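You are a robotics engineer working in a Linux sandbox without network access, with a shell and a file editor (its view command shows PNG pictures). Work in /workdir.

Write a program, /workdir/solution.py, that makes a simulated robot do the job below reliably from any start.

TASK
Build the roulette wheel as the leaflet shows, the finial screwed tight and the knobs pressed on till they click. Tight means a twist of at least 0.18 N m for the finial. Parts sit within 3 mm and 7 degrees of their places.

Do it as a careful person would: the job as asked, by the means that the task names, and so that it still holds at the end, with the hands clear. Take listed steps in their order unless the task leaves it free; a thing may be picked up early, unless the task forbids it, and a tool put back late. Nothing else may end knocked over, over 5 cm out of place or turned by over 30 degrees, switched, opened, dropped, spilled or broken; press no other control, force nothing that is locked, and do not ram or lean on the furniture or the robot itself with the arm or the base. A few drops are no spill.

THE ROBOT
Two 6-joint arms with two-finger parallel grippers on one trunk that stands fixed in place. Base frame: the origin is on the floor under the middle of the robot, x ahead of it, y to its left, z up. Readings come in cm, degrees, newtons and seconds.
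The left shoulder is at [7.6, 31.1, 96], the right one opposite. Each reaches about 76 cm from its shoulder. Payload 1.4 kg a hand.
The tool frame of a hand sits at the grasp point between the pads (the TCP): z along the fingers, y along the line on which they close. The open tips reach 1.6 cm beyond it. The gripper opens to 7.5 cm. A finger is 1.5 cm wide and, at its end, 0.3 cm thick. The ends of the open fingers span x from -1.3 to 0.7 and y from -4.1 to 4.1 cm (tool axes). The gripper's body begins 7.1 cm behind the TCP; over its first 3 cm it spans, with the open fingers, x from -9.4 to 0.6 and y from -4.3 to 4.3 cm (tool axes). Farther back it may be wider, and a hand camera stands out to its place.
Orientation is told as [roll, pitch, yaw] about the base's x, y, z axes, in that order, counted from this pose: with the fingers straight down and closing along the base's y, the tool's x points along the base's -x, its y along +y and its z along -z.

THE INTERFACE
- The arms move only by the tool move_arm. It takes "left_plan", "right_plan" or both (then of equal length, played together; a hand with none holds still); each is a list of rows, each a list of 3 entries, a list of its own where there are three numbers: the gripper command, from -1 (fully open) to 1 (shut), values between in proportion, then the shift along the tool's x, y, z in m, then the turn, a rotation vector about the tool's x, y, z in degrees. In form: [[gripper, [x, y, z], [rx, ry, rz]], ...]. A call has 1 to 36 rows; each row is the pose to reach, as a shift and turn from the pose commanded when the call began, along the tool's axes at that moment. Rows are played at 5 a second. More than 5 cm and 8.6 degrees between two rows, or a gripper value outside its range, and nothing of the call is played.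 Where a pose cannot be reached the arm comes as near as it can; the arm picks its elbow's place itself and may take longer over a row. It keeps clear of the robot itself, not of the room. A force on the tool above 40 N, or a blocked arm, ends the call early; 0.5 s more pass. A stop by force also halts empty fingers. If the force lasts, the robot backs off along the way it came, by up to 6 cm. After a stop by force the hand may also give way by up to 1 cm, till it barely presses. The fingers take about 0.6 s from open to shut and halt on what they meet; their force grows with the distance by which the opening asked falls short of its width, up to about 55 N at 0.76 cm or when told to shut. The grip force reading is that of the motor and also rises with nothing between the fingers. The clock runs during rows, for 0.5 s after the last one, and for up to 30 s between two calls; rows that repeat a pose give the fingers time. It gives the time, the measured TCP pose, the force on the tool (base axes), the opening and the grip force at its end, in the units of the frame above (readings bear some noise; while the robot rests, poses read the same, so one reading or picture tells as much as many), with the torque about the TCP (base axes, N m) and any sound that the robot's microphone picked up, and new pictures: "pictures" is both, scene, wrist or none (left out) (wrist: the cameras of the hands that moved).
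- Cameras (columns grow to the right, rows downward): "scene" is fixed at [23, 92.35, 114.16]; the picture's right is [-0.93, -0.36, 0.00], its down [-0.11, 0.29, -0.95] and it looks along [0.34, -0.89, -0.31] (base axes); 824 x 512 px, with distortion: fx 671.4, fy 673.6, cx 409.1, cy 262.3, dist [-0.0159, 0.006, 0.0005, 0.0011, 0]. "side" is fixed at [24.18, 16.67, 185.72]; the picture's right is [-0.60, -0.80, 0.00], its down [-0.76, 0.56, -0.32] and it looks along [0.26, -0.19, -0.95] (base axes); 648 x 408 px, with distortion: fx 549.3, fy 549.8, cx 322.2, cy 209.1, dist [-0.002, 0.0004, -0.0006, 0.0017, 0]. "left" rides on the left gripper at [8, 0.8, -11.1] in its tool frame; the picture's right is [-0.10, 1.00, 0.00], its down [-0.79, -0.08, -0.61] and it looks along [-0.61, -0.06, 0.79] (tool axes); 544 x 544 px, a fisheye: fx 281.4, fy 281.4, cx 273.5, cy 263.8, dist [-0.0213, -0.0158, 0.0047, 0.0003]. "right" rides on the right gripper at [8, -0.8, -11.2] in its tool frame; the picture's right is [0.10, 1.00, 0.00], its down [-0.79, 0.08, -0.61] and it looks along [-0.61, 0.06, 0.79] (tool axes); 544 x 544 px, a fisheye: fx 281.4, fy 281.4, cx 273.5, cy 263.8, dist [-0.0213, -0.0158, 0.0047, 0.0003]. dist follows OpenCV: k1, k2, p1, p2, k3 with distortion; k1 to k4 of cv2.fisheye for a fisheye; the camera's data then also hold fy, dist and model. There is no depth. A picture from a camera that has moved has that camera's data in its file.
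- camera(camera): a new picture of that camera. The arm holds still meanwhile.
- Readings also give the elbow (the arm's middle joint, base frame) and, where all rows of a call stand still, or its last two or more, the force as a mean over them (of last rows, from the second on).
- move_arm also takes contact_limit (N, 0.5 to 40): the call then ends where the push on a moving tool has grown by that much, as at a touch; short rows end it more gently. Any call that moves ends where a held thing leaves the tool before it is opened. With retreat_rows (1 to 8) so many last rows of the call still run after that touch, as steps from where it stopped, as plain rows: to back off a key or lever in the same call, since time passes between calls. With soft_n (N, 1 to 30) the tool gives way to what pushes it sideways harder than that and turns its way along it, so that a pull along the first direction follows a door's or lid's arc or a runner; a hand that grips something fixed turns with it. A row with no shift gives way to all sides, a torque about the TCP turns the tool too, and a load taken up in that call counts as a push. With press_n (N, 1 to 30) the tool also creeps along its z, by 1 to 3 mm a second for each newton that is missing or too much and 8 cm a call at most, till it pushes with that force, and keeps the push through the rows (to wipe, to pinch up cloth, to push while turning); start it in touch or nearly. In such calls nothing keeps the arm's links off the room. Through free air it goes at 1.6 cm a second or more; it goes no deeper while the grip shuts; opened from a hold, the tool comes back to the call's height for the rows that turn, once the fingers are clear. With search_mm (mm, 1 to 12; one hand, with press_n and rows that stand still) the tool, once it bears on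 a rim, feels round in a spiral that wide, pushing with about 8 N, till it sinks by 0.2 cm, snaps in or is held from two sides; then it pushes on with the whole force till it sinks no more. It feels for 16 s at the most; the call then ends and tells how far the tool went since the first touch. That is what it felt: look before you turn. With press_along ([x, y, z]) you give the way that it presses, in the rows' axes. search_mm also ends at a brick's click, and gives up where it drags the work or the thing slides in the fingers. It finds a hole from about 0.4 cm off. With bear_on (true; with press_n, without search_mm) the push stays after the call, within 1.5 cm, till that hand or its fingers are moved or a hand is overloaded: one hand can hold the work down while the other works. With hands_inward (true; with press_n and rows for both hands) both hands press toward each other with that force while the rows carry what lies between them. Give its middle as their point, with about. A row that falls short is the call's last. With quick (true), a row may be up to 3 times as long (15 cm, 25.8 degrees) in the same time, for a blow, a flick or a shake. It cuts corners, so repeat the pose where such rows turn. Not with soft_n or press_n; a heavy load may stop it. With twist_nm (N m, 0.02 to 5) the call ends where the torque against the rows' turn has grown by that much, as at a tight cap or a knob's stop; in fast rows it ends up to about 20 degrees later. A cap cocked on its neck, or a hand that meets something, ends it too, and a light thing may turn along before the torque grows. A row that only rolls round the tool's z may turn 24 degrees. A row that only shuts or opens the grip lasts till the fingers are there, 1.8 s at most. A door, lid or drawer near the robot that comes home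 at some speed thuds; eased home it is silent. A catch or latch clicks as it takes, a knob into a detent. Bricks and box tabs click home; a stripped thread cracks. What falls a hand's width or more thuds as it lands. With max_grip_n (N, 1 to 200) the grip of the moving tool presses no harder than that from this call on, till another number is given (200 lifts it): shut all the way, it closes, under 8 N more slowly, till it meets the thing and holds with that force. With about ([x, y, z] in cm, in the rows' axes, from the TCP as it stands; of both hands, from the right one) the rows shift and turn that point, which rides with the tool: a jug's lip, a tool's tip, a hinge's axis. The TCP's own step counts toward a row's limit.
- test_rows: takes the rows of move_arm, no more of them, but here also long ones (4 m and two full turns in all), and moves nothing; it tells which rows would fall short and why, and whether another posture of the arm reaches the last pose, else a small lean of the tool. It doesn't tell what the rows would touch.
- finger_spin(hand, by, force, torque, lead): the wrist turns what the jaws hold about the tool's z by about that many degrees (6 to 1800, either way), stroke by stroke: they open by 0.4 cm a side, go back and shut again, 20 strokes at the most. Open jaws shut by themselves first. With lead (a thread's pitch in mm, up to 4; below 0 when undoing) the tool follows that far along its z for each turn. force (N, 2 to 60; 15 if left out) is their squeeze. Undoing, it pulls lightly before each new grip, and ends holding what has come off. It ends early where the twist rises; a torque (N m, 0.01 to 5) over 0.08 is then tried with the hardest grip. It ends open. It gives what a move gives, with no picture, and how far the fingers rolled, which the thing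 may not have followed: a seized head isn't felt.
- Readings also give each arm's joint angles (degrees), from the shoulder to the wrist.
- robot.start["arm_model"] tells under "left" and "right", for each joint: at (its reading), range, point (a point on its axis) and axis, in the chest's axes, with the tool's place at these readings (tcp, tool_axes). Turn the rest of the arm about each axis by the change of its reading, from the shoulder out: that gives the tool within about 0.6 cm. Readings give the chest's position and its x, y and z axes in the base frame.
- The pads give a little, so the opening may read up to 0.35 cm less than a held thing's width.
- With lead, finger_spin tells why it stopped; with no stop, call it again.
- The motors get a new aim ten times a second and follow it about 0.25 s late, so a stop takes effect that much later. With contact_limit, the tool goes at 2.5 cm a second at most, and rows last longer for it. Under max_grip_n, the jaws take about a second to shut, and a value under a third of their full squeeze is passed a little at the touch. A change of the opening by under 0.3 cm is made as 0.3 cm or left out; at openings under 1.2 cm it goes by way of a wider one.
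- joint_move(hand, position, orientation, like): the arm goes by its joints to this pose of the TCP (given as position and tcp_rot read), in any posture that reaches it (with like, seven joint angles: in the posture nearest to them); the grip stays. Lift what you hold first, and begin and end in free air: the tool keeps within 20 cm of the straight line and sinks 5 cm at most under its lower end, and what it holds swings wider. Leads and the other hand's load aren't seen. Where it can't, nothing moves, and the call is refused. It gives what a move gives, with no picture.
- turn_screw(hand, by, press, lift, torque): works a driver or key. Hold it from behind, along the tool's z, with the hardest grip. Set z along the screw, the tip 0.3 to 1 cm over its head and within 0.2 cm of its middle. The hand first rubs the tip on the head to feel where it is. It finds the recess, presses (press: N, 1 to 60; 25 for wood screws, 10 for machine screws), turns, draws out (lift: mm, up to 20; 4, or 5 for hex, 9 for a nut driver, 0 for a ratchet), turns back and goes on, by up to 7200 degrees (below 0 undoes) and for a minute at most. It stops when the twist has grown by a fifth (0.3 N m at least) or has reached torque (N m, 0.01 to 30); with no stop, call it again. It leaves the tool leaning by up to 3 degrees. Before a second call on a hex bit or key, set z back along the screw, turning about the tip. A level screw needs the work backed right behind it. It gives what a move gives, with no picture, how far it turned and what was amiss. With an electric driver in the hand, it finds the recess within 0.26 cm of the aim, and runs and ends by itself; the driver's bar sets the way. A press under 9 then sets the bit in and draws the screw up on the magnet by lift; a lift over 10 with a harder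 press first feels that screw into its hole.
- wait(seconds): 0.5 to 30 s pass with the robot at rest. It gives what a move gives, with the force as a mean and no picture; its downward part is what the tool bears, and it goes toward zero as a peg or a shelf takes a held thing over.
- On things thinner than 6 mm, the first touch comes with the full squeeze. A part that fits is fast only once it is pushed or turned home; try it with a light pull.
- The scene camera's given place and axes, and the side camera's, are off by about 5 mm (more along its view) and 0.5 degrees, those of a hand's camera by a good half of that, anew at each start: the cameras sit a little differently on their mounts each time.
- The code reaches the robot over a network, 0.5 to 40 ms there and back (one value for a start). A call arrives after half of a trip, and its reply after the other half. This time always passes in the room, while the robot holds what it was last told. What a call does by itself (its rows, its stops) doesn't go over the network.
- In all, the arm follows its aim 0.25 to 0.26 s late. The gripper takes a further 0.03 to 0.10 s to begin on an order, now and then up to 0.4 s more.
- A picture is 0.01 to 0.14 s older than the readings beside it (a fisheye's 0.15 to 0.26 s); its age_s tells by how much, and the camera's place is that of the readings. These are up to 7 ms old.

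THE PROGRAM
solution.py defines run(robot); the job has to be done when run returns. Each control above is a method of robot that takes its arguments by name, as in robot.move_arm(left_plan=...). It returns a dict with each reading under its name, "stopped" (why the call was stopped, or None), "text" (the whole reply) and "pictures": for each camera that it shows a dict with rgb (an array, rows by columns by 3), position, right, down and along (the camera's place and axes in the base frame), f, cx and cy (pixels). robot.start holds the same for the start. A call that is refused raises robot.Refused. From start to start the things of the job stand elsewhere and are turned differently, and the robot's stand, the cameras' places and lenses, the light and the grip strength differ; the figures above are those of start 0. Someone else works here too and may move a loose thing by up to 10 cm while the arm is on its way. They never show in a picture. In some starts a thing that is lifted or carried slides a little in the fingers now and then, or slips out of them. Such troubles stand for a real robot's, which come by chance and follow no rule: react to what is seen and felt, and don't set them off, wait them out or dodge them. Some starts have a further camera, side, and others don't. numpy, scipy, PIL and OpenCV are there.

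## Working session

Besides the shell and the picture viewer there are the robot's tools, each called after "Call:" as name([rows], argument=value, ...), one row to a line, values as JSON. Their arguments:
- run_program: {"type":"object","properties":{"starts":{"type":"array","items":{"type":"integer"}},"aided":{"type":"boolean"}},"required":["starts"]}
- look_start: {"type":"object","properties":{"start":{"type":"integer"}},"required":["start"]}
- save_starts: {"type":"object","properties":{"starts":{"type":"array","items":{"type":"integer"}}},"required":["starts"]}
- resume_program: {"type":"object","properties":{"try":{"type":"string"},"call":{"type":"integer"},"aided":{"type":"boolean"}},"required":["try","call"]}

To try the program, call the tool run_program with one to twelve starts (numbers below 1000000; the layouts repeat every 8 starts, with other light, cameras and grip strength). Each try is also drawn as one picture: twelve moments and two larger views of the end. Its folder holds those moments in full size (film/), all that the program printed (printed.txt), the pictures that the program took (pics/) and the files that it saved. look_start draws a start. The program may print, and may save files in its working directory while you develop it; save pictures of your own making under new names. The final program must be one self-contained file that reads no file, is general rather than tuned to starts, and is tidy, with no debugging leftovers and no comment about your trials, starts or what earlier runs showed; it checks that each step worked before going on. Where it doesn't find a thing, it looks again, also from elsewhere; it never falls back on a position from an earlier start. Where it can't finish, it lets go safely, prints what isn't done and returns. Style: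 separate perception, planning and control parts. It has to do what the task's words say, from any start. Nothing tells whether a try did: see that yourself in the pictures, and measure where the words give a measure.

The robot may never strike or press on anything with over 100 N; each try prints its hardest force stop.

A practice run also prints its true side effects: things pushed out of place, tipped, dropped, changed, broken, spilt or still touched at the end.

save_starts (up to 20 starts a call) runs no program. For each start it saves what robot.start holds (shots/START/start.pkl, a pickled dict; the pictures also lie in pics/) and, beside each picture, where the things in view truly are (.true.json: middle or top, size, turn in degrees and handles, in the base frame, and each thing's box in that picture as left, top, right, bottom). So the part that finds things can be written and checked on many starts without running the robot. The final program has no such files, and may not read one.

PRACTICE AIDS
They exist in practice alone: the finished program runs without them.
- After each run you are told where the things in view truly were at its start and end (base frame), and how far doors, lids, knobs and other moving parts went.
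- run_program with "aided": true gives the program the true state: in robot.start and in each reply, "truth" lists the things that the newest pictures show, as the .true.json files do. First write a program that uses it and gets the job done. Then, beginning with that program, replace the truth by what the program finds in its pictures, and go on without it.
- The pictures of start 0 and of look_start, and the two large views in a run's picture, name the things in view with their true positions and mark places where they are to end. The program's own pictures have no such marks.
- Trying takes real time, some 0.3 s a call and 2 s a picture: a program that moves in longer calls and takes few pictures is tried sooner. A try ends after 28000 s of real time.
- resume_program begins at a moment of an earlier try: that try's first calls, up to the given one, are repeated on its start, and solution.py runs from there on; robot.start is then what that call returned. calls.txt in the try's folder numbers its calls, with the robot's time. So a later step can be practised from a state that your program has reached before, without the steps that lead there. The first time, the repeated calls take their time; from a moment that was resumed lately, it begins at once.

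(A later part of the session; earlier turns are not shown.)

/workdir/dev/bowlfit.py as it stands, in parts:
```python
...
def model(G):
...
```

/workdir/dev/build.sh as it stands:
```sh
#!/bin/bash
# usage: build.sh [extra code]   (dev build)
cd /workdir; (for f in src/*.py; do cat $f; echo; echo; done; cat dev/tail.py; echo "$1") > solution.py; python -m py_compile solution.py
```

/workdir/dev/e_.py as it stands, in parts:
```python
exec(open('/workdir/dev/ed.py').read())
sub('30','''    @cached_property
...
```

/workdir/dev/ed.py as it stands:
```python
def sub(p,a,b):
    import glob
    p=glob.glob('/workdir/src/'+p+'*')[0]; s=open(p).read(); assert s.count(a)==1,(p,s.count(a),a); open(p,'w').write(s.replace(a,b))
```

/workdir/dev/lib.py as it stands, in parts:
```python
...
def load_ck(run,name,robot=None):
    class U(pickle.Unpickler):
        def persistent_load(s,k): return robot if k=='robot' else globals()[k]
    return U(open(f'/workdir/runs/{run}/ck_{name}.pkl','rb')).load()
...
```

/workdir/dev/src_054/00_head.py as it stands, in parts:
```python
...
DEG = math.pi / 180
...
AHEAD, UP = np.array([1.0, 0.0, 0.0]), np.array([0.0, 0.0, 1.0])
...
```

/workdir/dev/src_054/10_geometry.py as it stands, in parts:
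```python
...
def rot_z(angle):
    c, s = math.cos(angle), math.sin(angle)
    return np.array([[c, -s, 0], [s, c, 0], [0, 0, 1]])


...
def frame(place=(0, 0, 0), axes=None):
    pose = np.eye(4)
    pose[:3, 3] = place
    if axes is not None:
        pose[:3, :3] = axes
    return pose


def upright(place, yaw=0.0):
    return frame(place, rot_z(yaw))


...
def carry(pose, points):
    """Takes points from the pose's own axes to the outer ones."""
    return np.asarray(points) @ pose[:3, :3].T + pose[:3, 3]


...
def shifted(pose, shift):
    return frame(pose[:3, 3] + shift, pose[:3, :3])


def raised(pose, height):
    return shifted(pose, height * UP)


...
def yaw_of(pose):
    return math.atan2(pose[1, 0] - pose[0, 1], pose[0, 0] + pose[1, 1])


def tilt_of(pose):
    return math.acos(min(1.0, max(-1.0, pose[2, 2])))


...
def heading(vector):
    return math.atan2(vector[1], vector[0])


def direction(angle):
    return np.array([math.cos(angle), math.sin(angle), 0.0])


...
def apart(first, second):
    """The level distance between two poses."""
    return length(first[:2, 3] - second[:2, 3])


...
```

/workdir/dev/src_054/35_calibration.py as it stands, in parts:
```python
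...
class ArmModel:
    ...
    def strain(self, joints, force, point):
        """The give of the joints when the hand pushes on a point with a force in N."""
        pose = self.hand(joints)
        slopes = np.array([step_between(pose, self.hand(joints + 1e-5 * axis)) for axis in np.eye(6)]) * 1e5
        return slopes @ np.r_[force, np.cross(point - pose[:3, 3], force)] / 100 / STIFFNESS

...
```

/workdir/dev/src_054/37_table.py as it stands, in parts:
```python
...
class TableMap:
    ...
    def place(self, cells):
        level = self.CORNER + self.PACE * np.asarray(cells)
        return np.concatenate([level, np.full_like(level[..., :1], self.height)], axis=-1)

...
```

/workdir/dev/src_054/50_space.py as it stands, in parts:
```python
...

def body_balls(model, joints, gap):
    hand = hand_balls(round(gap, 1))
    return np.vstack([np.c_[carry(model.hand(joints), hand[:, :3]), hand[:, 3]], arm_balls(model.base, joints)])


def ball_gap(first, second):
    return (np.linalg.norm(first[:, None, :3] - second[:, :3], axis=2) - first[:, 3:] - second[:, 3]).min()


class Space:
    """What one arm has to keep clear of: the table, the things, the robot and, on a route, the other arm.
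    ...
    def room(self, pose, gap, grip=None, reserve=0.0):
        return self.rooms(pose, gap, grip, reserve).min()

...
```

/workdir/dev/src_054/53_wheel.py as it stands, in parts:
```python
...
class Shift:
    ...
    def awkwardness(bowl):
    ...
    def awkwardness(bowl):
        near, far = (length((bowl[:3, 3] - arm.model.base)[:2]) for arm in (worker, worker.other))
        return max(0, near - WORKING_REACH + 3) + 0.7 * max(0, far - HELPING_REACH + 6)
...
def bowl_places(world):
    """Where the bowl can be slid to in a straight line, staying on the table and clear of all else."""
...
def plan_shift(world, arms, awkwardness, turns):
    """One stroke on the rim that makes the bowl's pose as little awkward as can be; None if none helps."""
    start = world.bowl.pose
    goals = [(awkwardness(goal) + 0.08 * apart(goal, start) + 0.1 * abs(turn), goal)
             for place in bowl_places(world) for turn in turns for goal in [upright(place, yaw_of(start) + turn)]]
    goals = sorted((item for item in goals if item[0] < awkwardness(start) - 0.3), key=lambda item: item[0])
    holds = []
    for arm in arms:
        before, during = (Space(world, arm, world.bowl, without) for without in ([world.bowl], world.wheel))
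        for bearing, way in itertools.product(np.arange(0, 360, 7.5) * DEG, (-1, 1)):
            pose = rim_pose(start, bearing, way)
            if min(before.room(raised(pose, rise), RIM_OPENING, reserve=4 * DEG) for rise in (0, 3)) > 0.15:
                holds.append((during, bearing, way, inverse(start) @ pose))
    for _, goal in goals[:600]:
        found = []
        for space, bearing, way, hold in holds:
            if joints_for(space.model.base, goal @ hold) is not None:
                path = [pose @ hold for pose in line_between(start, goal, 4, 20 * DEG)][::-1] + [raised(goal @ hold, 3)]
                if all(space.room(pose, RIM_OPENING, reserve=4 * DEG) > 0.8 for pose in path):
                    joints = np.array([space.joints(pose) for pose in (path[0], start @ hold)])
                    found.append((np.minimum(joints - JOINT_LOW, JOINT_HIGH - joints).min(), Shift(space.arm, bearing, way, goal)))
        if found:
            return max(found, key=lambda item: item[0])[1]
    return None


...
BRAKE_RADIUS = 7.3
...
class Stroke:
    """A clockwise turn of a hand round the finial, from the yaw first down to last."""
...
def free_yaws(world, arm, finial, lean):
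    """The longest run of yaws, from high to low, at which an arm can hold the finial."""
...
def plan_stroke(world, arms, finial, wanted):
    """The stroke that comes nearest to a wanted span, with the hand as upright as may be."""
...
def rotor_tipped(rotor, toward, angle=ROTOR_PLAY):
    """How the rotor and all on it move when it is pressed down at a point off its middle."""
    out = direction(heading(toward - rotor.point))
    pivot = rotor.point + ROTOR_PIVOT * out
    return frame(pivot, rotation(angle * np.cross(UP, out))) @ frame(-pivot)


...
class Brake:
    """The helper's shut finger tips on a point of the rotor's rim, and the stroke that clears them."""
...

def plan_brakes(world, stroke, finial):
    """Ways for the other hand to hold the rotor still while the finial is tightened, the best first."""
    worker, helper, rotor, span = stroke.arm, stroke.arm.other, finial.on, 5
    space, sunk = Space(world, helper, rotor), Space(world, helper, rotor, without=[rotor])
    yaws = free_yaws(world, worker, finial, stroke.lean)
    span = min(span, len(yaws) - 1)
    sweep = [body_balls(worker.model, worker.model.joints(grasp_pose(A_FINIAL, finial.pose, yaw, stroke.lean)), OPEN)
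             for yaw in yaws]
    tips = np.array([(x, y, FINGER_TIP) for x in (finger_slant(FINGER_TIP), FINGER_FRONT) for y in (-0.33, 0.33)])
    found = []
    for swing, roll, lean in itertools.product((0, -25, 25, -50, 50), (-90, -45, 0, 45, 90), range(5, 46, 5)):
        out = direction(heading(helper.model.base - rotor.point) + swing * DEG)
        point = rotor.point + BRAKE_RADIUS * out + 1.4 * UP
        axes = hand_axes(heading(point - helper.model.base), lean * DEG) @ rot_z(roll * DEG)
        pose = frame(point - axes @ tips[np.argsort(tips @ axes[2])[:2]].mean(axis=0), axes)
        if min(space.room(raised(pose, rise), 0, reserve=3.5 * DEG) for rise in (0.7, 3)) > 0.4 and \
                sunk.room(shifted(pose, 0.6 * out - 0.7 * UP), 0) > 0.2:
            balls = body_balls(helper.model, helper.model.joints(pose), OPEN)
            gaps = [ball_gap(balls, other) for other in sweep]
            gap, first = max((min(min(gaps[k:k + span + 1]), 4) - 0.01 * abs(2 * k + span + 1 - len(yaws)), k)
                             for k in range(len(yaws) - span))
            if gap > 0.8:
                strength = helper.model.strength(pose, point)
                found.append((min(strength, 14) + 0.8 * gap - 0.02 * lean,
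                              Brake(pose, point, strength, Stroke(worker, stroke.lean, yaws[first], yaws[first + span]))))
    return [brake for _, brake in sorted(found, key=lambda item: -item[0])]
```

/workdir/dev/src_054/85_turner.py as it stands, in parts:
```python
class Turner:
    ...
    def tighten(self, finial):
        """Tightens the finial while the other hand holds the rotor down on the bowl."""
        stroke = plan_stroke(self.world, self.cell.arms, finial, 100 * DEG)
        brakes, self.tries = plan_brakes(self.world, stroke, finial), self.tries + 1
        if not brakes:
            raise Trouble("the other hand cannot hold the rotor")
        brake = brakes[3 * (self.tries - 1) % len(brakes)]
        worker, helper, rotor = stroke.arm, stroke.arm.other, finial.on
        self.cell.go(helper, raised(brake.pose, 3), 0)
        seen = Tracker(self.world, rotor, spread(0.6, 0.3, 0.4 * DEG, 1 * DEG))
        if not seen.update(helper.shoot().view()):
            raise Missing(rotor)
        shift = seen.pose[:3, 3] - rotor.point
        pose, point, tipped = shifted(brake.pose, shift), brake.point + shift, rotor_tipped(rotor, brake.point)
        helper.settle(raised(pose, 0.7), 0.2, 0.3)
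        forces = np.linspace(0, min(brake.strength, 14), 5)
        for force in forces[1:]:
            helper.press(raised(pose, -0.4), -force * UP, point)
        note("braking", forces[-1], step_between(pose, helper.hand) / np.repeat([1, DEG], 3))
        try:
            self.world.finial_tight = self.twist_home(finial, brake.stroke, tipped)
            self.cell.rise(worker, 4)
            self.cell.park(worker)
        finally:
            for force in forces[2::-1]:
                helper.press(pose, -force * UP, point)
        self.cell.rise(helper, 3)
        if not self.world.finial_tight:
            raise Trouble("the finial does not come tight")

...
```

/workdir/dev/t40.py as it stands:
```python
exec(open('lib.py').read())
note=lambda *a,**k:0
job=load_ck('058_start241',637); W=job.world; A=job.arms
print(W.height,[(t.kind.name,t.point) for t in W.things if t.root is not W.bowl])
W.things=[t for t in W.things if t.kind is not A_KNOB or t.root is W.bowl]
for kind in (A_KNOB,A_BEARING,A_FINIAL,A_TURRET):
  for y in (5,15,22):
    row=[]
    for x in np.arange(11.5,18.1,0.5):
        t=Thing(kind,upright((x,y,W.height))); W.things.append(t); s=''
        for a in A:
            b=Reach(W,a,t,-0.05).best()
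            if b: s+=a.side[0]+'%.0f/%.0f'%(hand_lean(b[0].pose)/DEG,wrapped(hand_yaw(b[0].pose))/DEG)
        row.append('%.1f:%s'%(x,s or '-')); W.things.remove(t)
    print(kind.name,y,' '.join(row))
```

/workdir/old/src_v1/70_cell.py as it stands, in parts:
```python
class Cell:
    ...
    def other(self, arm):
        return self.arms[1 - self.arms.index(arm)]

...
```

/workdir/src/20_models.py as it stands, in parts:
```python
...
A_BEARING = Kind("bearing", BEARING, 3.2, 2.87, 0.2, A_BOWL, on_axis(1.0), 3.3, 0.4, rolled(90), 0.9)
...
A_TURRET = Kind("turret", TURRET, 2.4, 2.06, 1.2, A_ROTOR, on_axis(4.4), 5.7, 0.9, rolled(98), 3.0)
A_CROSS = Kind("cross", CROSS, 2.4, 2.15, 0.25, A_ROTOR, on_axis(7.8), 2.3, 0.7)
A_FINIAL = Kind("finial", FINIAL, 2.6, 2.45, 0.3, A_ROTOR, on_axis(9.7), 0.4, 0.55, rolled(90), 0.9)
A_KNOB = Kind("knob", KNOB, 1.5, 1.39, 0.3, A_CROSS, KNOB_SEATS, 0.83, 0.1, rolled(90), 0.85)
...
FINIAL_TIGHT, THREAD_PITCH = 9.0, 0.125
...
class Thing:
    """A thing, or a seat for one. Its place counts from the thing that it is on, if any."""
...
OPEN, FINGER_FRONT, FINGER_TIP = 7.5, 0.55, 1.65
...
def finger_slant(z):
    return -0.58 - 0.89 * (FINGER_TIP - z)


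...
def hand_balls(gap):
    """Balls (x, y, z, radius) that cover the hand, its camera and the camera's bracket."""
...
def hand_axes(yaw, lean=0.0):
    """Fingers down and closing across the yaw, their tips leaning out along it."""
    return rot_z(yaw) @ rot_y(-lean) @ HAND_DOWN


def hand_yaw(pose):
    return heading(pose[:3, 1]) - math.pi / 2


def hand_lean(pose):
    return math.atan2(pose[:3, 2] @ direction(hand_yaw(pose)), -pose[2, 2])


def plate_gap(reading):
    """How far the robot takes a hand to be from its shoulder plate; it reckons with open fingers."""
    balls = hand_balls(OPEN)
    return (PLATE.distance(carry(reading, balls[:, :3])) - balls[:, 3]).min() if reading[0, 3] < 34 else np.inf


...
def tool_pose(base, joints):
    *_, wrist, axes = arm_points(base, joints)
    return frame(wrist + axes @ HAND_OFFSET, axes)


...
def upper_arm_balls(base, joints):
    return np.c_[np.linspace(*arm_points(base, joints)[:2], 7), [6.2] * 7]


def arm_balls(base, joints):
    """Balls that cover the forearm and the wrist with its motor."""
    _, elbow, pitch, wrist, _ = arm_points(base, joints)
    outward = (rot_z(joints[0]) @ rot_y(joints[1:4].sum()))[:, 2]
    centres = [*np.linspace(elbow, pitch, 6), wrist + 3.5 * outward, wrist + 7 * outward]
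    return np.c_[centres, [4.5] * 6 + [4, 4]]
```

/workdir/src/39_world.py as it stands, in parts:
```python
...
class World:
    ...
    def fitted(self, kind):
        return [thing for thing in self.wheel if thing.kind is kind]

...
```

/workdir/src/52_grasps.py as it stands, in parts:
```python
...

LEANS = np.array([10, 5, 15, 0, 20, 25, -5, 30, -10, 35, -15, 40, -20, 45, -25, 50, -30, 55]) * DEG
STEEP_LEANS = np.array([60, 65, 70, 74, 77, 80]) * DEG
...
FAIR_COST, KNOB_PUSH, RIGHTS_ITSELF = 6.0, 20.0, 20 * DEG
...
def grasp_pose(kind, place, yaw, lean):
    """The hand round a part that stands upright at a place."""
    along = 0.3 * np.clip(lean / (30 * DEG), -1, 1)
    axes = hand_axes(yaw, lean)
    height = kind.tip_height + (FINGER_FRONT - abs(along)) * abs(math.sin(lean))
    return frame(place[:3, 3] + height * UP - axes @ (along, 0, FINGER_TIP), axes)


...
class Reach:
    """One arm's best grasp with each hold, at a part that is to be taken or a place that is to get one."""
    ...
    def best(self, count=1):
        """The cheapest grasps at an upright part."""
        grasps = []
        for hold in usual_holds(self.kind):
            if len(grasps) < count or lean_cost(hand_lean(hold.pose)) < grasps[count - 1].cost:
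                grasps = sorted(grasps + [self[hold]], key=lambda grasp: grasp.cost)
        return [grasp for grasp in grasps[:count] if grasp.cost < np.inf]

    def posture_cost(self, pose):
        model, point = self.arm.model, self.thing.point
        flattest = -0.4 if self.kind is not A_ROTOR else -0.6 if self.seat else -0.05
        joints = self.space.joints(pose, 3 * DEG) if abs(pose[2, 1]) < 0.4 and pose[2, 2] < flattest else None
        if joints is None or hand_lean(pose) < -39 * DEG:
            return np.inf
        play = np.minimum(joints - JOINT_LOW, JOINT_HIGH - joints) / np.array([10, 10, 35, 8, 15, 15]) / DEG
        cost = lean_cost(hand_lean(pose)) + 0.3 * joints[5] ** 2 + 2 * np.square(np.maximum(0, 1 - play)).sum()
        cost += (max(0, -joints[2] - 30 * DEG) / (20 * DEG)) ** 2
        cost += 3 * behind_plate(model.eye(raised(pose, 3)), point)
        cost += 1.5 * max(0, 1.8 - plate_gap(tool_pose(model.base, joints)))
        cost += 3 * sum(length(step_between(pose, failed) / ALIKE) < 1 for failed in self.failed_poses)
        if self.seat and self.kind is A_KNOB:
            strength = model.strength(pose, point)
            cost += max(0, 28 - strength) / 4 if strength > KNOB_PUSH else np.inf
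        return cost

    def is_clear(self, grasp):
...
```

```bash
cd /workdir; python - <<'EOF'
exec(open('/workdir/dev/ed.py').read())
sub('50','''def body_balls(model, joints, gap):
    hand = hand_balls(round(gap, 1))
    return np.vstack([np.c_[carry(model.hand(joints), hand[:, :3]), hand[:, 3]], arm_balls(model.base, joints)])
''','''def placed_balls(pose, gap):
    balls = hand_balls(round(gap, 1))
    return np.c_[carry(pose, balls[:, :3]), balls[:, 3]]


def body_balls(model, joints, gap):
    """The hand and the forearm where they truly are."""
    return np.vstack([placed_balls(model.hand(joints), gap), arm_balls(model.base, joints)])


def reckoned_balls(model, joints):
    """The hand and the forearm where the robot, in keeping clear of itself, takes them to be."""
    return np.vstack([placed_balls(tool_pose(model.base, joints), OPEN), arm_balls(model.base, joints)])


def reckoned_room(model, joints):
    """How much nearer to its plate and its shoulder the robot would let a hand be aimed."""
    reading = tool_pose(model.base, joints)
    return min(plate_gap(reading) - 1, ball_gap(placed_balls(reading, OPEN), upper_arm_balls(model.base, joints)))
''')
sub('52','''            cost += max(0, 28 - strength) / 4 if strength > KNOB_PUSH else np.inf
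''','''            cost += max(0, 28 - strength) / 4 if strength > KNOB_PUSH else np.inf
            cost += max(0, 1 - reckoned_room(model, joints + model.strain(joints, -25 * UP, point)))
''')
s=open('src/53_wheel.py').read()
i=s.index('def plan_brakes')
s=s[:i]+'''def brake_poses(world, helper, rotor, point):
    """The poses that have the helper's shut finger tips on a point of the rotor, with room to sink."""
    space, sunk = Space(world, helper, rotor), Space(world, helper, rotor, without=[rotor])
    tips = np.array([(x, y, FINGER_TIP) for x in (finger_slant(FINGER_TIP), FINGER_FRONT) for y in (-0.33, 0.33)])
    sinking = 0.6 * direction(heading(point - rotor.point)) - 0.7 * UP
    for roll, lean in itertools.product((-90, -45, 0, 45, 90), range(5, 46, 5)):
        axes = hand_axes(heading(point - helper.model.base), lean * DEG) @ rot_z(roll * DEG)
        pose = frame(point - axes @ tips[np.argsort(tips @ axes[2])[:2]].mean(axis=0), axes)
        above = min(space.room(raised(pose, rise), 0, reserve=3.5 * DEG) for rise in (0.7, 3))
        if above > 0.4 and sunk.room(shifted(pose, sinking), 0) > 0.2:
            yield pose


def plan_brakes(world, stroke, finial):
    """Ways for the other hand to hold the rotor still while the finial is tightened, the best first."""
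    worker, helper, rotor, found = stroke.arm, stroke.arm.other, finial.on, []
    yaws = free_yaws(world, worker, finial, stroke.lean)
    span = min(5, len(yaws) - 1)

    def claim(model, postures):
        return np.vstack([body_balls(model, postures[0], OPEN)] + [reckoned_balls(model, one) for one in postures])

    for swing in np.array([0, -25, 25, -50, 50]) * DEG:
        point = rotor.point + BRAKE_RADIUS * direction(heading(helper.model.base - rotor.point) + swing) + 1.4 * UP
        tipped = rotor_tipped(rotor, point)
        poses = [grasp_pose(A_FINIAL, finial.pose, yaw, stroke.lean) for yaw in yaws]
        postures = [[worker.model.joints(one) for one in (tipped @ pose, pose, raised(tipped @ pose, 4))] for pose in poses]
        sweep = [claim(worker.model, [one for one in some if one is not None]) for some in postures]
        for pose in brake_poses(world, helper, rotor, point):
            joints, strength = helper.model.joints(pose), min(helper.model.strength(pose, point), 14)
            aim = joints + helper.model.strain(joints, -strength * UP, point)
            balls = claim(helper.model, [joints, aim])
            gaps = [ball_gap(balls, other) for other in sweep]
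            gap, first = max((min(*gaps[k:k + span + 1], 4) - 0.01 * abs(2 * k + span + 1 - len(yaws)), k)
                             for k in range(len(yaws) - span))
            tight = max(0, 1.5 - gap) + max(0, 0.5 - reckoned_room(helper.model, aim))
            note("brake", swing / DEG, hand_yaw(pose) / DEG, tilt_of(pose) / DEG, strength, gap, reckoned_room(helper.model, aim), yaws[first] / DEG, quiet=True)
            if gap > -0.5:
                turn = Stroke(worker, stroke.lean, yaws[first], yaws[first + span])
                found.append((strength + 0.8 * gap - 2 * tight + tilt_of(pose), Brake(pose, point, strength, turn)))
    return [brake for _, brake in sorted(found, key=lambda item: -item[0])]
'''
open('src/53_wheel.py','w').write(s)
sub('85','forces = np.linspace(0, min(brake.strength, 14), 5)','forces = np.linspace(0, brake.strength, 5)')
EOF
cd dev; cat > t43.py <<'EOF'
exec(open('lib.py').read())
rows=[]
def note(*a,quiet=False):
    if a[0]=='brake': rows.append(a[1:])
for run in sys.argv[1:]:
    cks=sorted(int(f.split('_')[-1][:-4]) for f in glob.glob(f'/workdir/runs/{run}/ck_*.pkl'))
    for c in cks:
        job=load_ck(run,c); W=job.world
        if W.fitted(A_FINIAL) and W.fitted(A_FINIAL)[0].place[2,3]<FINIAL_TIGHT+.011: break
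    else: continue
    f=W.fitted(A_FINIAL)[0]; rows.clear(); t=time.time()
    st=plan_stroke(W,job.arms,f,100*DEG); B=plan_brakes(W,st,f)
    print(run,c,st.arm.side,W.bowl.point,len(B),'%.1fs'%(time.time()-t))
    R=np.array(rows); sc=R[:,3]+.8*R[:,4]-2*(np.maximum(0,1.5-R[:,4])+np.maximum(0,.5-R[:,5]))+R[:,2]*DEG
    print(np.c_[R,sc][np.argsort(-sc)][:4])
EOF
python t43.py 058_start245 058_start247 051_start154 046_start146 058_start242 058_start240 058_start241 058_start244
```

```text
058_start245 507 right [ 32.43 -31.52  74.76] 3 9.7s
[[ -50.     28.38  150.      8.91   -0.57    4.52   -3.29    6.95]
 [ -25.   -153.82  145.      8.66   -0.7     0.32   46.71    5.86]
 [ -25.   -153.82  150.      9.24   -1.08    0.6    46.71    5.83]
 [ -50.   -151.62  140.      7.91   -0.57    2.92   36.71    5.75]]
058_start247 494 right [ 33.36 -31.28  74.25] 5 6.7s
[[-25.    26.97 155.     9.62  -0.49   4.34  -2.7    7.95]
 [-50.    29.17 155.     9.34  -0.53  19.07 -12.7    7.58]
 [  0.    24.05 145.     8.48  -0.13   0.41  -2.7    7.48]
 [  0.    24.05 150.     9.05  -0.48   0.88   7.3    7.31]]
051_start154 528 right [ 34.4  -31.36  74.45] 6 5.6s
[[  0.    24.82 150.     8.98  -0.25   1.98 -12.75   7.9 ]
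 [-25.    27.71 155.     9.56  -0.51   5.43  -2.75   7.85]
 [  0.    24.82 145.     8.4   -0.1    1.49 -12.75   7.67]
 [-50.    29.9  150.     8.6   -0.24  19.72  47.25   7.53]]
046_start146 665 right [ 34.3  -31.55  74.21] 8 8.0s
[[-25.    27.58 155.     9.62  -0.44   5.54  -3.12   8.1 ]
 [  0.    24.69 145.     8.47  -0.07   1.64 -13.12   7.8 ]
 [  0.    24.69 150.     9.04  -0.37   2.11 -13.12   7.63]
 [-50.    29.76 150.     8.66  -0.43  19.65  26.88   7.07]]
058_start242 493 right [ 34.37 -31.33  74.64] 7 7.7s
[[  0.    24.83 150.     9.15  -0.26   2.19   7.29   8.02]
 [-25.    27.72 155.     9.73  -0.55   5.6  -12.71   7.9 ]
 [-50.    29.91 150.     8.76  -0.25  19.71  77.29   7.67]
 [  0.    24.83 145.     8.57  -0.16   1.71 -12.71   7.64]]
058_start240 556 left [51.21  5.8  74.44] 4 6.7s
[[ 25.   -55.09 150.    10.65  -0.4   21.48  21.84   9.16]
 [  0.   -51.63 145.    10.09  -0.33  21.38   1.84   8.69]
 [  0.   -51.63 150.    10.8   -0.63  21.35  11.84   8.65]
 [ 50.   -57.66 150.    10.27  -0.45  21.48  21.84   8.62]]
058_start241 535 right [41.72 -3.54 74.35] 4 11.2s
[[  25.   -137.37  155.     13.48   -0.53    2.46   96.54   11.72]
 [ -50.     53.99  155.     12.94   -0.55   19.82    6.54   11.1 ]
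 [  50.    -91.29  150.     13.36   -0.83    4.97  116.54   10.66]
 [ -50.     53.99  160.     14.     -1.14   20.09    6.54   10.6 ]]
058_start244 584 right [42.47 -3.21 74.43] 7 11.2s
[[   0.     47.65  145.     11.62    0.21    3.79   26.28   11.74]
 [  25.   -136.48  155.     13.41   -0.54    2.63   96.28   11.62]
 [  50.    -90.38  150.     13.32   -0.73    4.95  116.28   10.89]
 [ -50.     54.79  155.     12.9    -0.68   19.85    6.28   10.7 ]]
```

```bash
cd /workdir; grep -nE -B3 "other arm" runs/046_start146/notes.txt runs/051_start154/notes.txt | cut -c1-200;  python - <<'EOF'
exec(open('/workdir/dev/ed.py').read())
s=open('src/53_wheel.py').read()
i=s.index('def plan_brakes')
s=s[:i]+'''def plan_brakes(world, stroke, finial):
    """Ways for the other hand to hold the rotor still while the finial is tightened, the best first."""
    worker, helper, rotor, found = stroke.arm.model, stroke.arm.other.model, finial.on, []
    yaws = free_yaws(world, stroke.arm, finial, stroke.lean)
    poses, span = [grasp_pose(A_FINIAL, finial.pose, yaw, stroke.lean) for yaw in yaws], min(5, len(yaws) - 1)
    for swing in np.array([0, -25, 25, -50, 50]) * DEG:
        point = rotor.point + BRAKE_RADIUS * direction(heading(helper.base - rotor.point) + swing) + 1.4 * UP
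        postures = [worker.joints(shifted(pose, carry(rotor_tipped(rotor, point), finial.point) - finial.point)) for pose in poses]
        postures = [worker.joints(rotor_tipped(rotor, point) @ pose) for pose in poses]
        sweep = [(body_balls(worker, joints, 4.4), reckoned_balls(worker, joints)) if joints is not None else None for joints in postures]
        for pose in brake_poses(world, stroke.arm.other, rotor, point):
            joints, strength = helper.joints(pose), min(helper.strength(pose, point), 14)
            aim = joints + helper.strain(joints, -strength * UP, point)
            true, reckoned = body_balls(helper, joints, 0), np.vstack([reckoned_balls(helper, one) for one in (joints, aim)])
            gaps = [min(ball_gap(true, balls[0]), ball_gap(reckoned, balls[1])) if balls else -np.inf for balls in sweep]
            gap, first = max((min(*gaps[k:k + span + 1], 4) - 0.01 * abs(2 * k + span + 1 - len(yaws)), k)
                             for k in range(len(yaws) - span))
            tight = max(0, 1.5 - gap) + max(0, 0.5 - reckoned_room(helper, aim))
            note("brake", swing / DEG, hand_yaw(pose) / DEG, tilt_of(pose) / DEG, strength, gap, reckoned_room(helper, aim), yaws[first] / DEG, quiet=True)
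            if gap > 0:
                turn = Stroke(stroke.arm, stroke.lean, yaws[first], yaws[first + span])
                found.append((strength + 0.8 * gap - 2 * tight + tilt_of(pose), Brake(pose, point, strength, turn)))
    return [brake for _, brake in sorted(found, key=lambda item: -item[0])]
'''
open('src/53_wheel.py','w').write(s)
EOF
cd dev; python t43.py 058_start245 058_start247 051_start154 046_start146 058_start242 058_start240 058_start241 058_start244
```

```text
runs/046_start146/notes.txt-297-[680 1000s] see finial 0.92 1.00 [ 0.01  0.1  -0.    0.14 -0.16  0.01]
runs/046_start146/notes.txt-298-[683 1007s] see finial 0.88 1.00 [ 0.   -0.07 -0.04 -0.01 -0.08  0.01]
runs/046_start146/notes.txt-299-[695 1026s] twists 0.04 [0.   0.06 0.1  0.13 0.12 0.15 0.21 0.21 0.21 0.26 0.25]
runs/046_start146/notes.txt:300:[701 1036s] SHORT left hand out of reach, approached as far as the arm can: row 3 (row 3: the arm would meet the other arm; short by 0.8 cm and 1.0 degrees)
--
runs/051_start154/notes.txt-261-[544 998s] see finial 0.85 1.00 [ 0.03  0.04 -0.04 -0.25 -0.13  0.02]
runs/051_start154/notes.txt-262-[556 1016s] twists 0.04 [0.   0.09 0.09 0.12 0.18 0.18 0.17 0.17 0.23 0.22 0.24]
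runs/051_start154/notes.txt-263-[571 1041s] twists 0.04 [0.   0.22 0.24 0.26 0.3  0.24 0.26 0.3  0.28 0.3  0.26]
runs/051_start154/notes.txt:264:[577 1051s] SHORT left hand out of reach, approached as far as the arm can: row 2 (row 2: the arm would meet the other arm; short by 0.9 cm and 1.0 degrees)
runs/051_start154/notes.txt-265-[577 1051s] TROUBLE the left arm was stopped: out of reach play:2226 <press:2260 <tighten:2746 <screw:2937 <advance:2865
runs/051_start154/notes.txt:266:[580 1054s] SHORT left hand out of reach, approached as far as the arm can: row 1 (row 1: the arm would meet the other arm; short by 0.8 cm and 0.0 degrees)
058_start245 507 right [ 32.43 -31.52  74.76] 0 2.3s
[[ -50.     28.38  150.      8.91   -0.55    4.52    6.71    7.  ]
 [ -25.   -153.82  150.      9.24   -0.69    0.6    46.71    6.93]
 [ -50.   -151.62  140.      7.91   -0.27    2.92   36.71    6.61]
 [ -50.    -24.16  140.      8.56   -0.61    3.91  -13.29    6.3 ]]
058_start247 494 right [ 33.36 -31.28  74.25] 0 1.9s
[[-25.    26.97 155.     9.62  -0.32   4.34  -2.7    8.43]
 [  0.    24.05 155.     9.74  -0.47   1.4    7.3    8.13]
 [-50.    29.17 155.     9.34  -0.51  19.07  -2.7    7.63]
 [-25.   -23.71 145.     9.21  -0.4    3.43 -12.7    7.61]]
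051_start154 528 right [ 34.4  -31.36  74.45] 10 1.8s
[[-50.    29.9  150.     8.6    1.01  19.72  -2.75  11.05]
 [-50.   -24.84 135.     7.73   1.25  21.51 -12.75  10.58]
 [  0.    24.82 145.     8.4    0.74   1.49  -2.75  10.02]
 [-25.    27.71 155.     9.56   0.2    5.43  -2.75   9.83]]
046_start146 665 right [ 34.3  -31.55  74.21] 8 1.7s
[[-50.    29.76 150.     8.66   0.92  19.65 -23.12  10.86]
 [-50.   -24.97 135.     7.8    0.91  21.49 -13.12   9.71]
 [  0.    24.69 150.     9.04   0.37   2.11 -13.12   9.7 ]
 [-25.    27.58 155.     9.62   0.07   5.54  -3.12   9.53]]
058_start242 493 right [ 34.37 -31.33  74.64] 9 2.2s
[[-50.    29.91 150.     8.76   1.24  19.71  -2.71  11.86]
 [-50.   -24.83 135.     7.89   1.24  21.51 -12.71  10.73]
 [-25.    27.72 155.     9.73   0.41   5.6  -12.71  10.58]
 [-50.   -22.64 140.     8.4    0.81  20.85 -12.71  10.11]]
058_start240 556 left [51.21  5.8  74.44] 1 2.0s
[[  0.   -51.63 145.    10.09   0.18  21.38   1.84  10.11]
 [  0.   -51.63 150.    10.8   -0.35  21.35  11.84   9.45]
 [ 25.   -55.09 150.    10.65  -0.36  21.48  11.84   9.25]
 [ 25.   -55.09 155.    11.52  -0.74  21.14  21.84   9.16]]
058_start241 535 right [41.72 -3.54 74.35] 1 3.5s
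[[  25.   -137.37  155.     13.48   -0.44    2.46   96.54   11.95]
 [  25.   -137.37  160.     14.     -0.69    3.04  106.54   11.85]
 [  50.    -91.29  150.     13.36   -0.5     4.97  116.54   11.58]
 [ -50.     53.99  160.     14.     -0.88   20.09    6.54   11.33]]
058_start244 584 right [42.47 -3.21 74.43] 4 3.5s
[[   0.     47.65  145.     11.62    0.36    3.79   26.28   12.15]
 [   0.   -132.35  155.     13.61   -0.47    3.97   96.28   11.99]
 [  25.   -136.48  160.     14.     -0.7     3.25  106.28   11.82]
 [ -50.     54.79  160.     14.     -0.74   20.12    6.28   11.72]]
```

```bash
cd /workdir; python - <<'EOF'
exec(open('/workdir/dev/ed.py').read())
sub('53','np.vstack([reckoned_balls(helper, one) for one in (joints, aim)])','reckoned_balls(helper, aim)')
sub('53','''yaws[first] / DEG, quiet=True)''','''yaws[first] / DEG, min(ball_gap(true, b[0]) for b in sweep[first:first+span+1] if b), min(ball_gap(reckoned, b[1]) for b in sweep[first:first+span+1] if b), quiet=True)''')
EOF
cd dev; python t43.py 058_start245 058_start247 051_start154 058_start242 058_start240 058_start241 058_start244; grep -h braking ../runs/058*/notes.txt
```

```text
058_start245 507 right [ 32.43 -31.52  74.76] 12 1.5s
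[[ -50.    -26.35  135.      8.05    1.89    3.57   -3.29    2.13    1.94   11.92]
 [ -25.   -153.82  140.      8.18    2.54    0.08   56.71    2.77    2.61   11.83]
 [ -25.   -153.82  145.      8.66    1.1     0.32   56.71    1.47    1.17   10.9 ]
 [ -50.     28.38  150.      8.91    0.69    4.52   -3.29    0.82    0.74   10.47]]
058_start247 494 right [ 33.36 -31.28  74.25] 17 1.7s
[[-25.    26.97 150.     8.94   1.96   3.76  -2.7    2.05   2.01  13.13]
 [  0.    24.05 145.     8.48   2.51   0.41   7.3    3.29   2.54  12.84]
 [-50.    29.17 150.     8.66   1.66  20.29  -2.7    2.09   1.71  12.6 ]
 [-50.   -23.37 140.     8.32   1.7   21.26 -12.7    1.77   1.83  12.12]]
051_start154 528 right [ 34.4  -31.36  74.45] 17 1.6s
[[  0.    24.82 145.     8.4    2.77   1.49   7.25   3.39   2.8   13.15]
 [  0.    24.82 150.     8.98   1.47   1.98  -2.75   1.71   1.52  12.72]
 [-50.    29.9  150.     8.6    1.88  19.72  -2.75   2.07   1.93  12.72]
 [-50.   -24.84 135.     7.73   2.4   21.51 -12.75   2.47   3.45  12.01]]
058_start242 493 right [ 34.37 -31.33  74.64] 17 1.5s
[[  0.    24.83 145.     8.57   2.75   1.71   7.29   3.39   2.78  13.3 ]
 [  0.    24.83 150.     9.15   1.58   2.19  -2.71   1.72   1.63  13.03]
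 [-50.    29.91 150.     8.76   2.02  19.71  -2.71   2.07   2.1   12.99]
 [-50.   -24.83 135.     7.89   2.41  21.51 -12.71   2.48   3.55  12.17]]
058_start240 556 left [51.21  5.8  74.44] 7 2.0s
[[   0.    -51.63  145.     10.09    1.3    21.38   11.84    1.33    2.03   13.25]
 [  50.     -2.92  135.      9.21    1.48   22.1    11.84    1.51    1.97   12.7 ]
 [  25.    -55.09  150.     10.65    0.72   21.48   21.84    0.77    1.44   12.29]
 [  50.   -237.66  135.      8.65    1.17   21.77  -18.16    1.2     1.74   11.28]]
058_start241 535 right [41.72 -3.54 74.35] 17 3.3s
[[  25.   -137.37  150.     12.38    1.78    2.08   96.54    1.85    1.97   16.42]
 [ -50.     53.99  150.     11.91    1.52   19.3    16.54    1.61    1.72   15.74]
 [   0.     46.8   145.     11.67    1.72    4.28   36.54    1.77    2.27   15.58]
 [  25.   -137.37  155.     13.48    0.72    2.46  106.54    0.85    0.81   15.21]]
058_start244 584 right [42.47 -3.21 74.43] 19 3.4s
[[  25.   -136.48  150.     12.32    1.63    2.16   96.28    1.7     2.06   16.24]
 [   0.     47.65  145.     11.62    1.8     3.79   36.28    1.85    2.42   15.6 ]
 [  50.    -84.75  135.     10.53    2.76    3.87   96.28    2.83    2.85   15.09]
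 [ -25.   -128.22  140.     10.82    2.26   16.72   76.28    2.29    2.49   15.07]]
[565 812s] braking 10.09 [-0.58 -0.42 -1.13 -1.34  1.36  0.02]
[544 850s] braking 11.67 [-0.6   0.5  -1.08  1.54  1.45  0.03]
[502 734s] braking 8.76 [-0.14  0.57 -1.05  1.51  0.37  0.15]
[543 798s] braking 8.88 [-0.24  0.49 -1.07  1.24  0.48  0.27]
[593 870s] braking 11.87 [-0.68  0.57 -1.13  1.58  1.65  0.15]
[712 1016s] braking 8.63 [-0.53  0.59 -1.2   1.26  1.46 -0.2 ]
[583 866s] braking 11.71 [-0.69  0.4  -1.11  1.23  1.55  0.07]
[503 753s] braking 8.66 [-0.26  0.58 -1.21  1.48  0.62 -0.02]
[550 829s] braking 7.82 [-0.8   1.38 -1.06  2.93 -0.57 -0.11]
```

```bash
cd /workdir; python - <<'EOF'
exec(open('/workdir/dev/ed.py').read())
s=open('src/53_wheel.py').read()
i=s.index('def plan_brakes')
s=s[:i]+'''def gap_between_arms(worker, pose, true, reckoned):
    """How far an arm with its hand at a pose is from the other's balls, truly and as the robot reckons."""
    joints = worker.joints(pose)
    if joints is None:
        return -np.inf
    return min(ball_gap(body_balls(worker, joints, 4.4), true), ball_gap(reckoned_balls(worker, joints), reckoned))


def plan_brakes(world, stroke, finial):
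    """Ways for the other hand to hold the rotor still while the finial is tightened, the best first."""
    worker, helper, rotor, found = stroke.arm.model, stroke.arm.other.model, finial.on, []
    yaws = free_yaws(world, stroke.arm, finial, stroke.lean)
    span = min(5, len(yaws) - 1)
    for swing in np.array([0, -25, 25, -50, 50]) * DEG:
        point = rotor.point + BRAKE_RADIUS * direction(heading(helper.base - rotor.point) + swing) + 1.4 * UP
        sweep = [rotor_tipped(rotor, point) @ grasp_pose(A_FINIAL, finial.pose, yaw, stroke.lean) for yaw in yaws]
        for pose in brake_poses(world, stroke.arm.other, rotor, point):
            joints, strength = helper.joints(pose), min(helper.strength(pose, point), 14)
            aim = joints + helper.strain(joints, -strength * UP, point)
            balls = body_balls(helper, joints, 0), reckoned_balls(helper, aim)
            gaps = [gap_between_arms(worker, hand, *balls) for hand in sweep]
            gap, first = max((min(*gaps[k:k + span + 1], 4) - 0.01 * abs(2 * k + span + 1 - len(yaws)), k)
                             for k in range(len(yaws) - span))
            cramped = max(0, 1.5 - gap) + max(0, 0.5 - reckoned_room(helper, aim))
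            if gap > 0:
                turn = Stroke(stroke.arm, stroke.lean, yaws[first], yaws[first + span])
                found.append((strength + 0.5 * gap - 2 * cramped + tilt_of(pose), Brake(pose, point, strength, turn)))
    return [brake for _, brake in sorted(found, key=lambda item: -item[0])]
'''
open('src/53_wheel.py','w').write(s)
sub('53','''    goals = sorted((item for item in goals if item[0] < awkwardness(start) - 0.3), key=lambda item: item[0])
''','''    goals = sorted((item for item in goals if item[0] < awkwardness(start) - 0.3), key=lambda item: item[0])
''')
sub('53','''             for place in bowl_places(world) for turn in turns for goal in [upright(place, yaw_of(start) + turn)]]
''','''             for place in bowl_places(world) for turn in turns for goal in [upright(place, yaw_of(start) + turn)]
             if turn or apart(goal, start) > 1.9]
''')
sub('52','LEANS = np.array([10, 5, 15, 0, 20, 25, -5, 30, -10, 35, -15, 40, -20, 45, -25, 50, -30, 55]) * DEG','LEANS = np.array([10, 5, 15, 0, 20, 25, -5, 30, -10, 35, -15, 40, -20, 45, -25, 50, -30, 53, -34, 55, -38]) * DEG')
EOF
cd dev; python t40.py | head -3; cat > t44.py <<'EOF'
exec(open('lib.py').read())
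note=lambda *a,**k:0
job=load_ck('051_start152',494); W=job.world; A=job.arms
W.things=[t for t in W.things if t.root is W.bowl]
for kind in (A_KNOB,A_BEARING,A_FINIAL,A_TURRET,A_CROSS):
    row=[]
    for x in np.arange(68,82.1,0.5):
        t=Thing(kind,upright((x,36,W.height),45*DEG)); W.things.append(t); s=''
        b=Reach(W,A[0],t,-0.05).best()
        if b: s='%.0f/%.0f'%(hand_lean(b[0].pose)/DEG,b[0].cost)
        row.append('%.1f:%s'%(x,s or '-')); W.things.remove(t)
    print(kind.name,' '.join(row))
EOF
ls ../runs/051_start152/ck_* | xargs -n1 basename | tr '\n' ' '; sed -i "s/,494)/,sorted(int(f.split('_')[-1][:-4]) for f in glob.glob('..\/runs\/051_start152\/ck_*'))[15])/" t44.py; python t44.py; grep -E "stock|TROUBLE" ../runs/051_start152/notes.txt | cut -c1-250
```

```text
74.49105882585282 [('tray', array([ 58.75, -25.98,  73.93])), ('screen', array([69.06, 25.46, 74.49])), ('knob', array([20.22, 18.18, 74.49])), ('knob', array([16.76, 20.2 , 74.49]))]
knob 5 11.5:- 12.0:- 12.5:- 13.0:- 13.5:- 14.0:- 14.5:- 15.0:- 15.5:- 16.0:- 16.5:r-15/-2 17.0:l-15/-6r-15/-2 17.5:l-15/-5r-15/-3 18.0:l-15/-4r-15/11
knob 15 11.5:- 12.0:- 12.5:- 13.0:- 13.5:- 14.0:- 14.5:- 15.0:l-34/1 15.5:l-34/2r-25/3 16.0:l-30/4r-20/2 16.5:l-25/5r-15/2 17.0:l-20/-9r-15/1 17.5:l-15/-8r-15/1 18.0:l-34/-6r-38/-15
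ck_115.pkl ck_137.pkl ck_149.pkl ck_172.pkl ck_194.pkl ck_216.pkl ck_228.pkl ck_251.pkl ck_275.pkl ck_288.pkl ck_300.pkl ck_324.pkl ck_347.pkl ck_372.pkl ck_395.pkl ck_417.pkl ck_533.pkl ck_566.pkl ck_598.pkl ck_610.pkl ck_642.pkl ck_654.pkl ck_687.pkl ck_700.pkl ck_706.pkl ck_71.pkl ck_732.pkl ck_758.pkl ck_784.pkl ck_810.pkl ck_836.pkl ck_862.pkl ck_888.pkl ck_914.pkl ck_93.pkl ck_940.pkl knob 68.0:40/2 68.5:40/2 69.0:40/2 69.5:40/2 70.0:45/2 70.5:45/2 71.0:45/2 71.5:45/3 72.0:50/3 72.5:50/3 73.0:50/3 73.5:53/3 74.0:53/3 74.5:53/4 75.0:53/4 75.5:53/5 76.0:53/6 76.5:- 77.0:- 77.5:- 78.0:- 78.5:- 79.0:- 79.5:- 80.0:- 80.5:- 81.0:- 81.5:- 82.0:-
bearing 68.0:40/2 68.5:40/2 69.0:40/2 69.5:40/2 70.0:45/2 70.5:45/2 71.0:45/2 71.5:45/3 72.0:50/3 72.5:50/3 73.0:50/3 73.5:53/3 74.0:53/3 74.5:53/4 75.0:53/4 75.5:53/5 76.0:53/6 76.5:- 77.0:- 77.5:- 78.0:- 78.5:- 79.0:- 79.5:- 80.0:- 80.5:- 81.0:- 81.5:- 82.0:-
finial 68.0:40/2 68.5:40/2 69.0:40/2 69.5:40/2 70.0:45/2 70.5:45/2 71.0:45/2 71.5:45/3 72.0:50/3 72.5:50/3 73.0:50/3 73.5:53/3 74.0:53/3 74.5:53/4 75.0:53/4 75.5:53/5 76.0:53/6 76.5:- 77.0:- 77.5:- 78.0:- 78.5:- 79.0:- 79.5:- 80.0:- 80.5:- 81.0:- 81.5:- 82.0:-
turret 68.0:40/2 68.5:40/2 69.0:40/2 69.5:40/2 70.0:45/2 70.5:45/2 71.0:45/2 71.5:45/3 72.0:50/3 72.5:50/3 73.0:50/3 73.5:53/3 74.0:53/3 74.5:55/4 75.0:55/4 75.5:55/4 76.0:55/5 76.5:55/5 77.0:- 77.5:- 78.0:- 78.5:- 79.0:- 79.5:- 80.0:- 80.5:- 81.0:- 81.5:- 82.0:-
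cross 68.0:40/2 68.5:40/2 69.0:40/2 69.5:40/2 70.0:45/2 70.5:45/2 71.0:45/2 71.5:45/3 72.0:50/3 72.5:50/3 73.0:50/3 73.5:53/3 74.0:53/3 74.5:53/4 75.0:53/4 75.5:53/5 76.0:53/6 76.5:- 77.0:- 77.5:- 78.0:- 78.5:- 79.0:- 79.5:- 80.0:- 80.5:- 81.0:- 81.5:- 82.0:-
[33 82s] stock [('rot', 66.2, -23.4), ('tra', 50.5, -26.5), ('cro', 64.6, 26.5), ('scr', 82.9, 15.3), ('tur', 42.5, 27.7), ('fin', 46.5, 33.3), ('bea', 48.9, 27.7), ('kno', 69.5, 38.1), ('kno', 56.8, 43.1), ('kno', 54.8, 35.2), ('kno', 47.5, 37.7)]
[71 193s] stock [('rot', 66.5, -23.9), ('tra', 50.8, -27.2), ('cro', 65.3, 26.0), ('scr', 83.0, 14.4), ('tur', 43.1, 27.5), ('fin', 47.2, 33.1), ('bea', 49.5, 27.4), ('kno', 57.5, 42.6), ('kno', 70.5, 37.7), ('kno', 55.6, 34.9), ('kno', 48.5, 37.4)]
[706 1255s] TROUBLE the knob is not where it was look:2482 <approach:2503 <take:2515 <attempt:2889 <fetch:2883
[732 1292s] TROUBLE the knob is where no arm can take it from make_room:2930 <fetch:2881 <advance:2867 <build:2849
[758 1331s] TROUBLE the knob is where no arm can take it from make_room:2930 <fetch:2881 <advance:2867 <build:2849
[784 1369s] TROUBLE the knob is where no arm can take it from make_room:2930 <fetch:2881 <advance:2867 <build:2849
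[810 1404s] TROUBLE the knob is where no arm can take it from make_room:2930 <fetch:2881 <advance:2867 <build:2849
[836 1445s] TROUBLE the knob is where no arm can take it from make_room:2930 <fetch:2881 <advance:2867 <build:2849
[862 1483s] TROUBLE the knob is where no arm can take it from make_room:2930 <fetch:2881 <advance:2867 <build:2849
[888 1522s] TROUBLE the knob is where no arm can take it from make_room:2930 <fetch:2881 <advance:2867 <build:2849
[914 1557s] TROUBLE the knob is where no arm can take it from make_room:2930 <fetch:2881 <advance:2867 <build:2849
[940 1597s] TROUBLE the knob is where no arm can take it from make_room:2930 <fetch:2881 <advance:2867 <build:2849
[966 1636s] TROUBLE the knob is where no arm can take it from make_room:2930 <fetch:2881 <advance:2867 <build:2849
```

```bash
cd /workdir; dev/build.sh "RESUME=['058_start241/ck_637.pkl']
def main(job):
    R=job.cell.link.robot
    for arm in job.arms:
      for y,yaw,lean in [(15,0,-20),(15,0,-30),(15,0,-38),(15,0,-44),(15,-20,-38),(15,20,-38),(15,180,50),(15,90,0),(15,-90,0)]:
        ax=hand_axes(yaw*DEG,lean*DEG)
        P=[frame((30,y,90),ax)]+[frame(np.array((x,y,74.6))-ax@(0,0,FINGER_TIP),ax) for x in [26]+list(np.arange(20,9.9,-0.5))]
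        rows=[]
        for p in P:
            s=inverse(arm.aim)@p; rows.append([-1,(s[:3,3]/100).tolist(),(rotation_vector(s[:3,:3])/DEG).tolist()])
        try: t=R._r.test_rows(**{arm.side+'_plan':rows})['text']
        except Exception as e: t=str(e)
        ok=[p[0,3]+p[0,2]*FINGER_TIP for p in P[1:] if plate_gap(p)>0 and Space(job.world,arm).joints(p) is not None]
        note(arm.side,y,yaw,lean,'model',min(ok+[99]),t[:420].replace('\n',' | '))
"
```

```text
(no output)
```

Call:
resume_program(try="058_start241", call=637)

```text
start 241: the program ran to its end; ended at 1460 s after 18 calls; force stops 0; side effects: none; picture: runs/059_start241/film.png
truly, at the start (base frame, cm): roulette bowl middle [47.4, 4.2, 76.8], turned -45.0 degrees; ball bearing middle [17.7, 12.0, 74.5], turned -66.0 degrees; roulette rotor middle [71.6, -11.0, 79.0], turned -41.0 degrees; turret middle [27.6, 14.7, 75.7], turned -43.0 degrees; handle cross middle [33.5, 22.9, 74.7], turned -23.0 degrees; ball deflector middle [53.6, -22.8, 76.0], turned -48.0 degrees; ball deflector middle [56.7, -26.2, 76.0], turned -48.0 degrees; ball deflector middle [59.8, -29.6, 76.0], turned -48.0 degrees; ball deflector middle [62.8, -33.0, 76.0], turned -48.0 degrees; ball deflector middle [57.3, -19.4, 76.0], turned -48.0 degrees; ball deflector middle [60.4, -22.9, 76.0], turned -48.0 degrees; ball deflector middle [63.5, -26.3, 76.0], turned -48.0 degrees; ball deflector middle [66.6, -29.7, 76.0], turned -48.0 degrees; finial middle [23.7, 7.0, 75.7], turned -18.0 degrees; handle knob middle [17.4, 20.2, 74.9], turned -43.0 degrees; handle knob middle [20.9, 18.1, 74.9], turned -16.0 degrees
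truly, at the end (base frame, cm): roulette bowl middle [42.4, -3.8, 76.8], turned 9.0 degrees; ball bearing middle [42.5, -3.8, 75.5], turned 149.0 degrees; roulette rotor middle [42.5, -3.8, 81.0], turned 168.0 degrees; turret middle [42.5, -3.9, 82.1], turned 118.0 degrees; handle cross middle [42.5, -3.9, 84.5], turned 99.0 degrees; ball deflector middle [44.2, -14.8, 78.0], turned 9.0 degrees; ball deflector middle [53.5, -2.1, 78.0], turned 99.0 degrees; ball deflector middle [33.4, 2.8, 78.0], turned 144.0 degrees; ball deflector middle [49.0, 5.2, 78.0], turned 54.0 degrees; ball deflector middle [51.5, -10.4, 78.0], turned 144.0 degrees; ball deflector middle [35.9, -12.9, 78.0], turned 54.0 degrees; ball deflector middle [31.5, -5.6, 78.0], turned 99.0 degrees; ball deflector middle [40.7, 7.2, 78.0], turned 9.0 degrees; finial middle [42.5, -3.8, 86.7], turned 91.0 degrees; handle knob middle [17.4, 20.2, 74.9], turned -43.0 degrees; handle knob middle [13.1, 15.4, 74.9], turned -13.0 degrees
```

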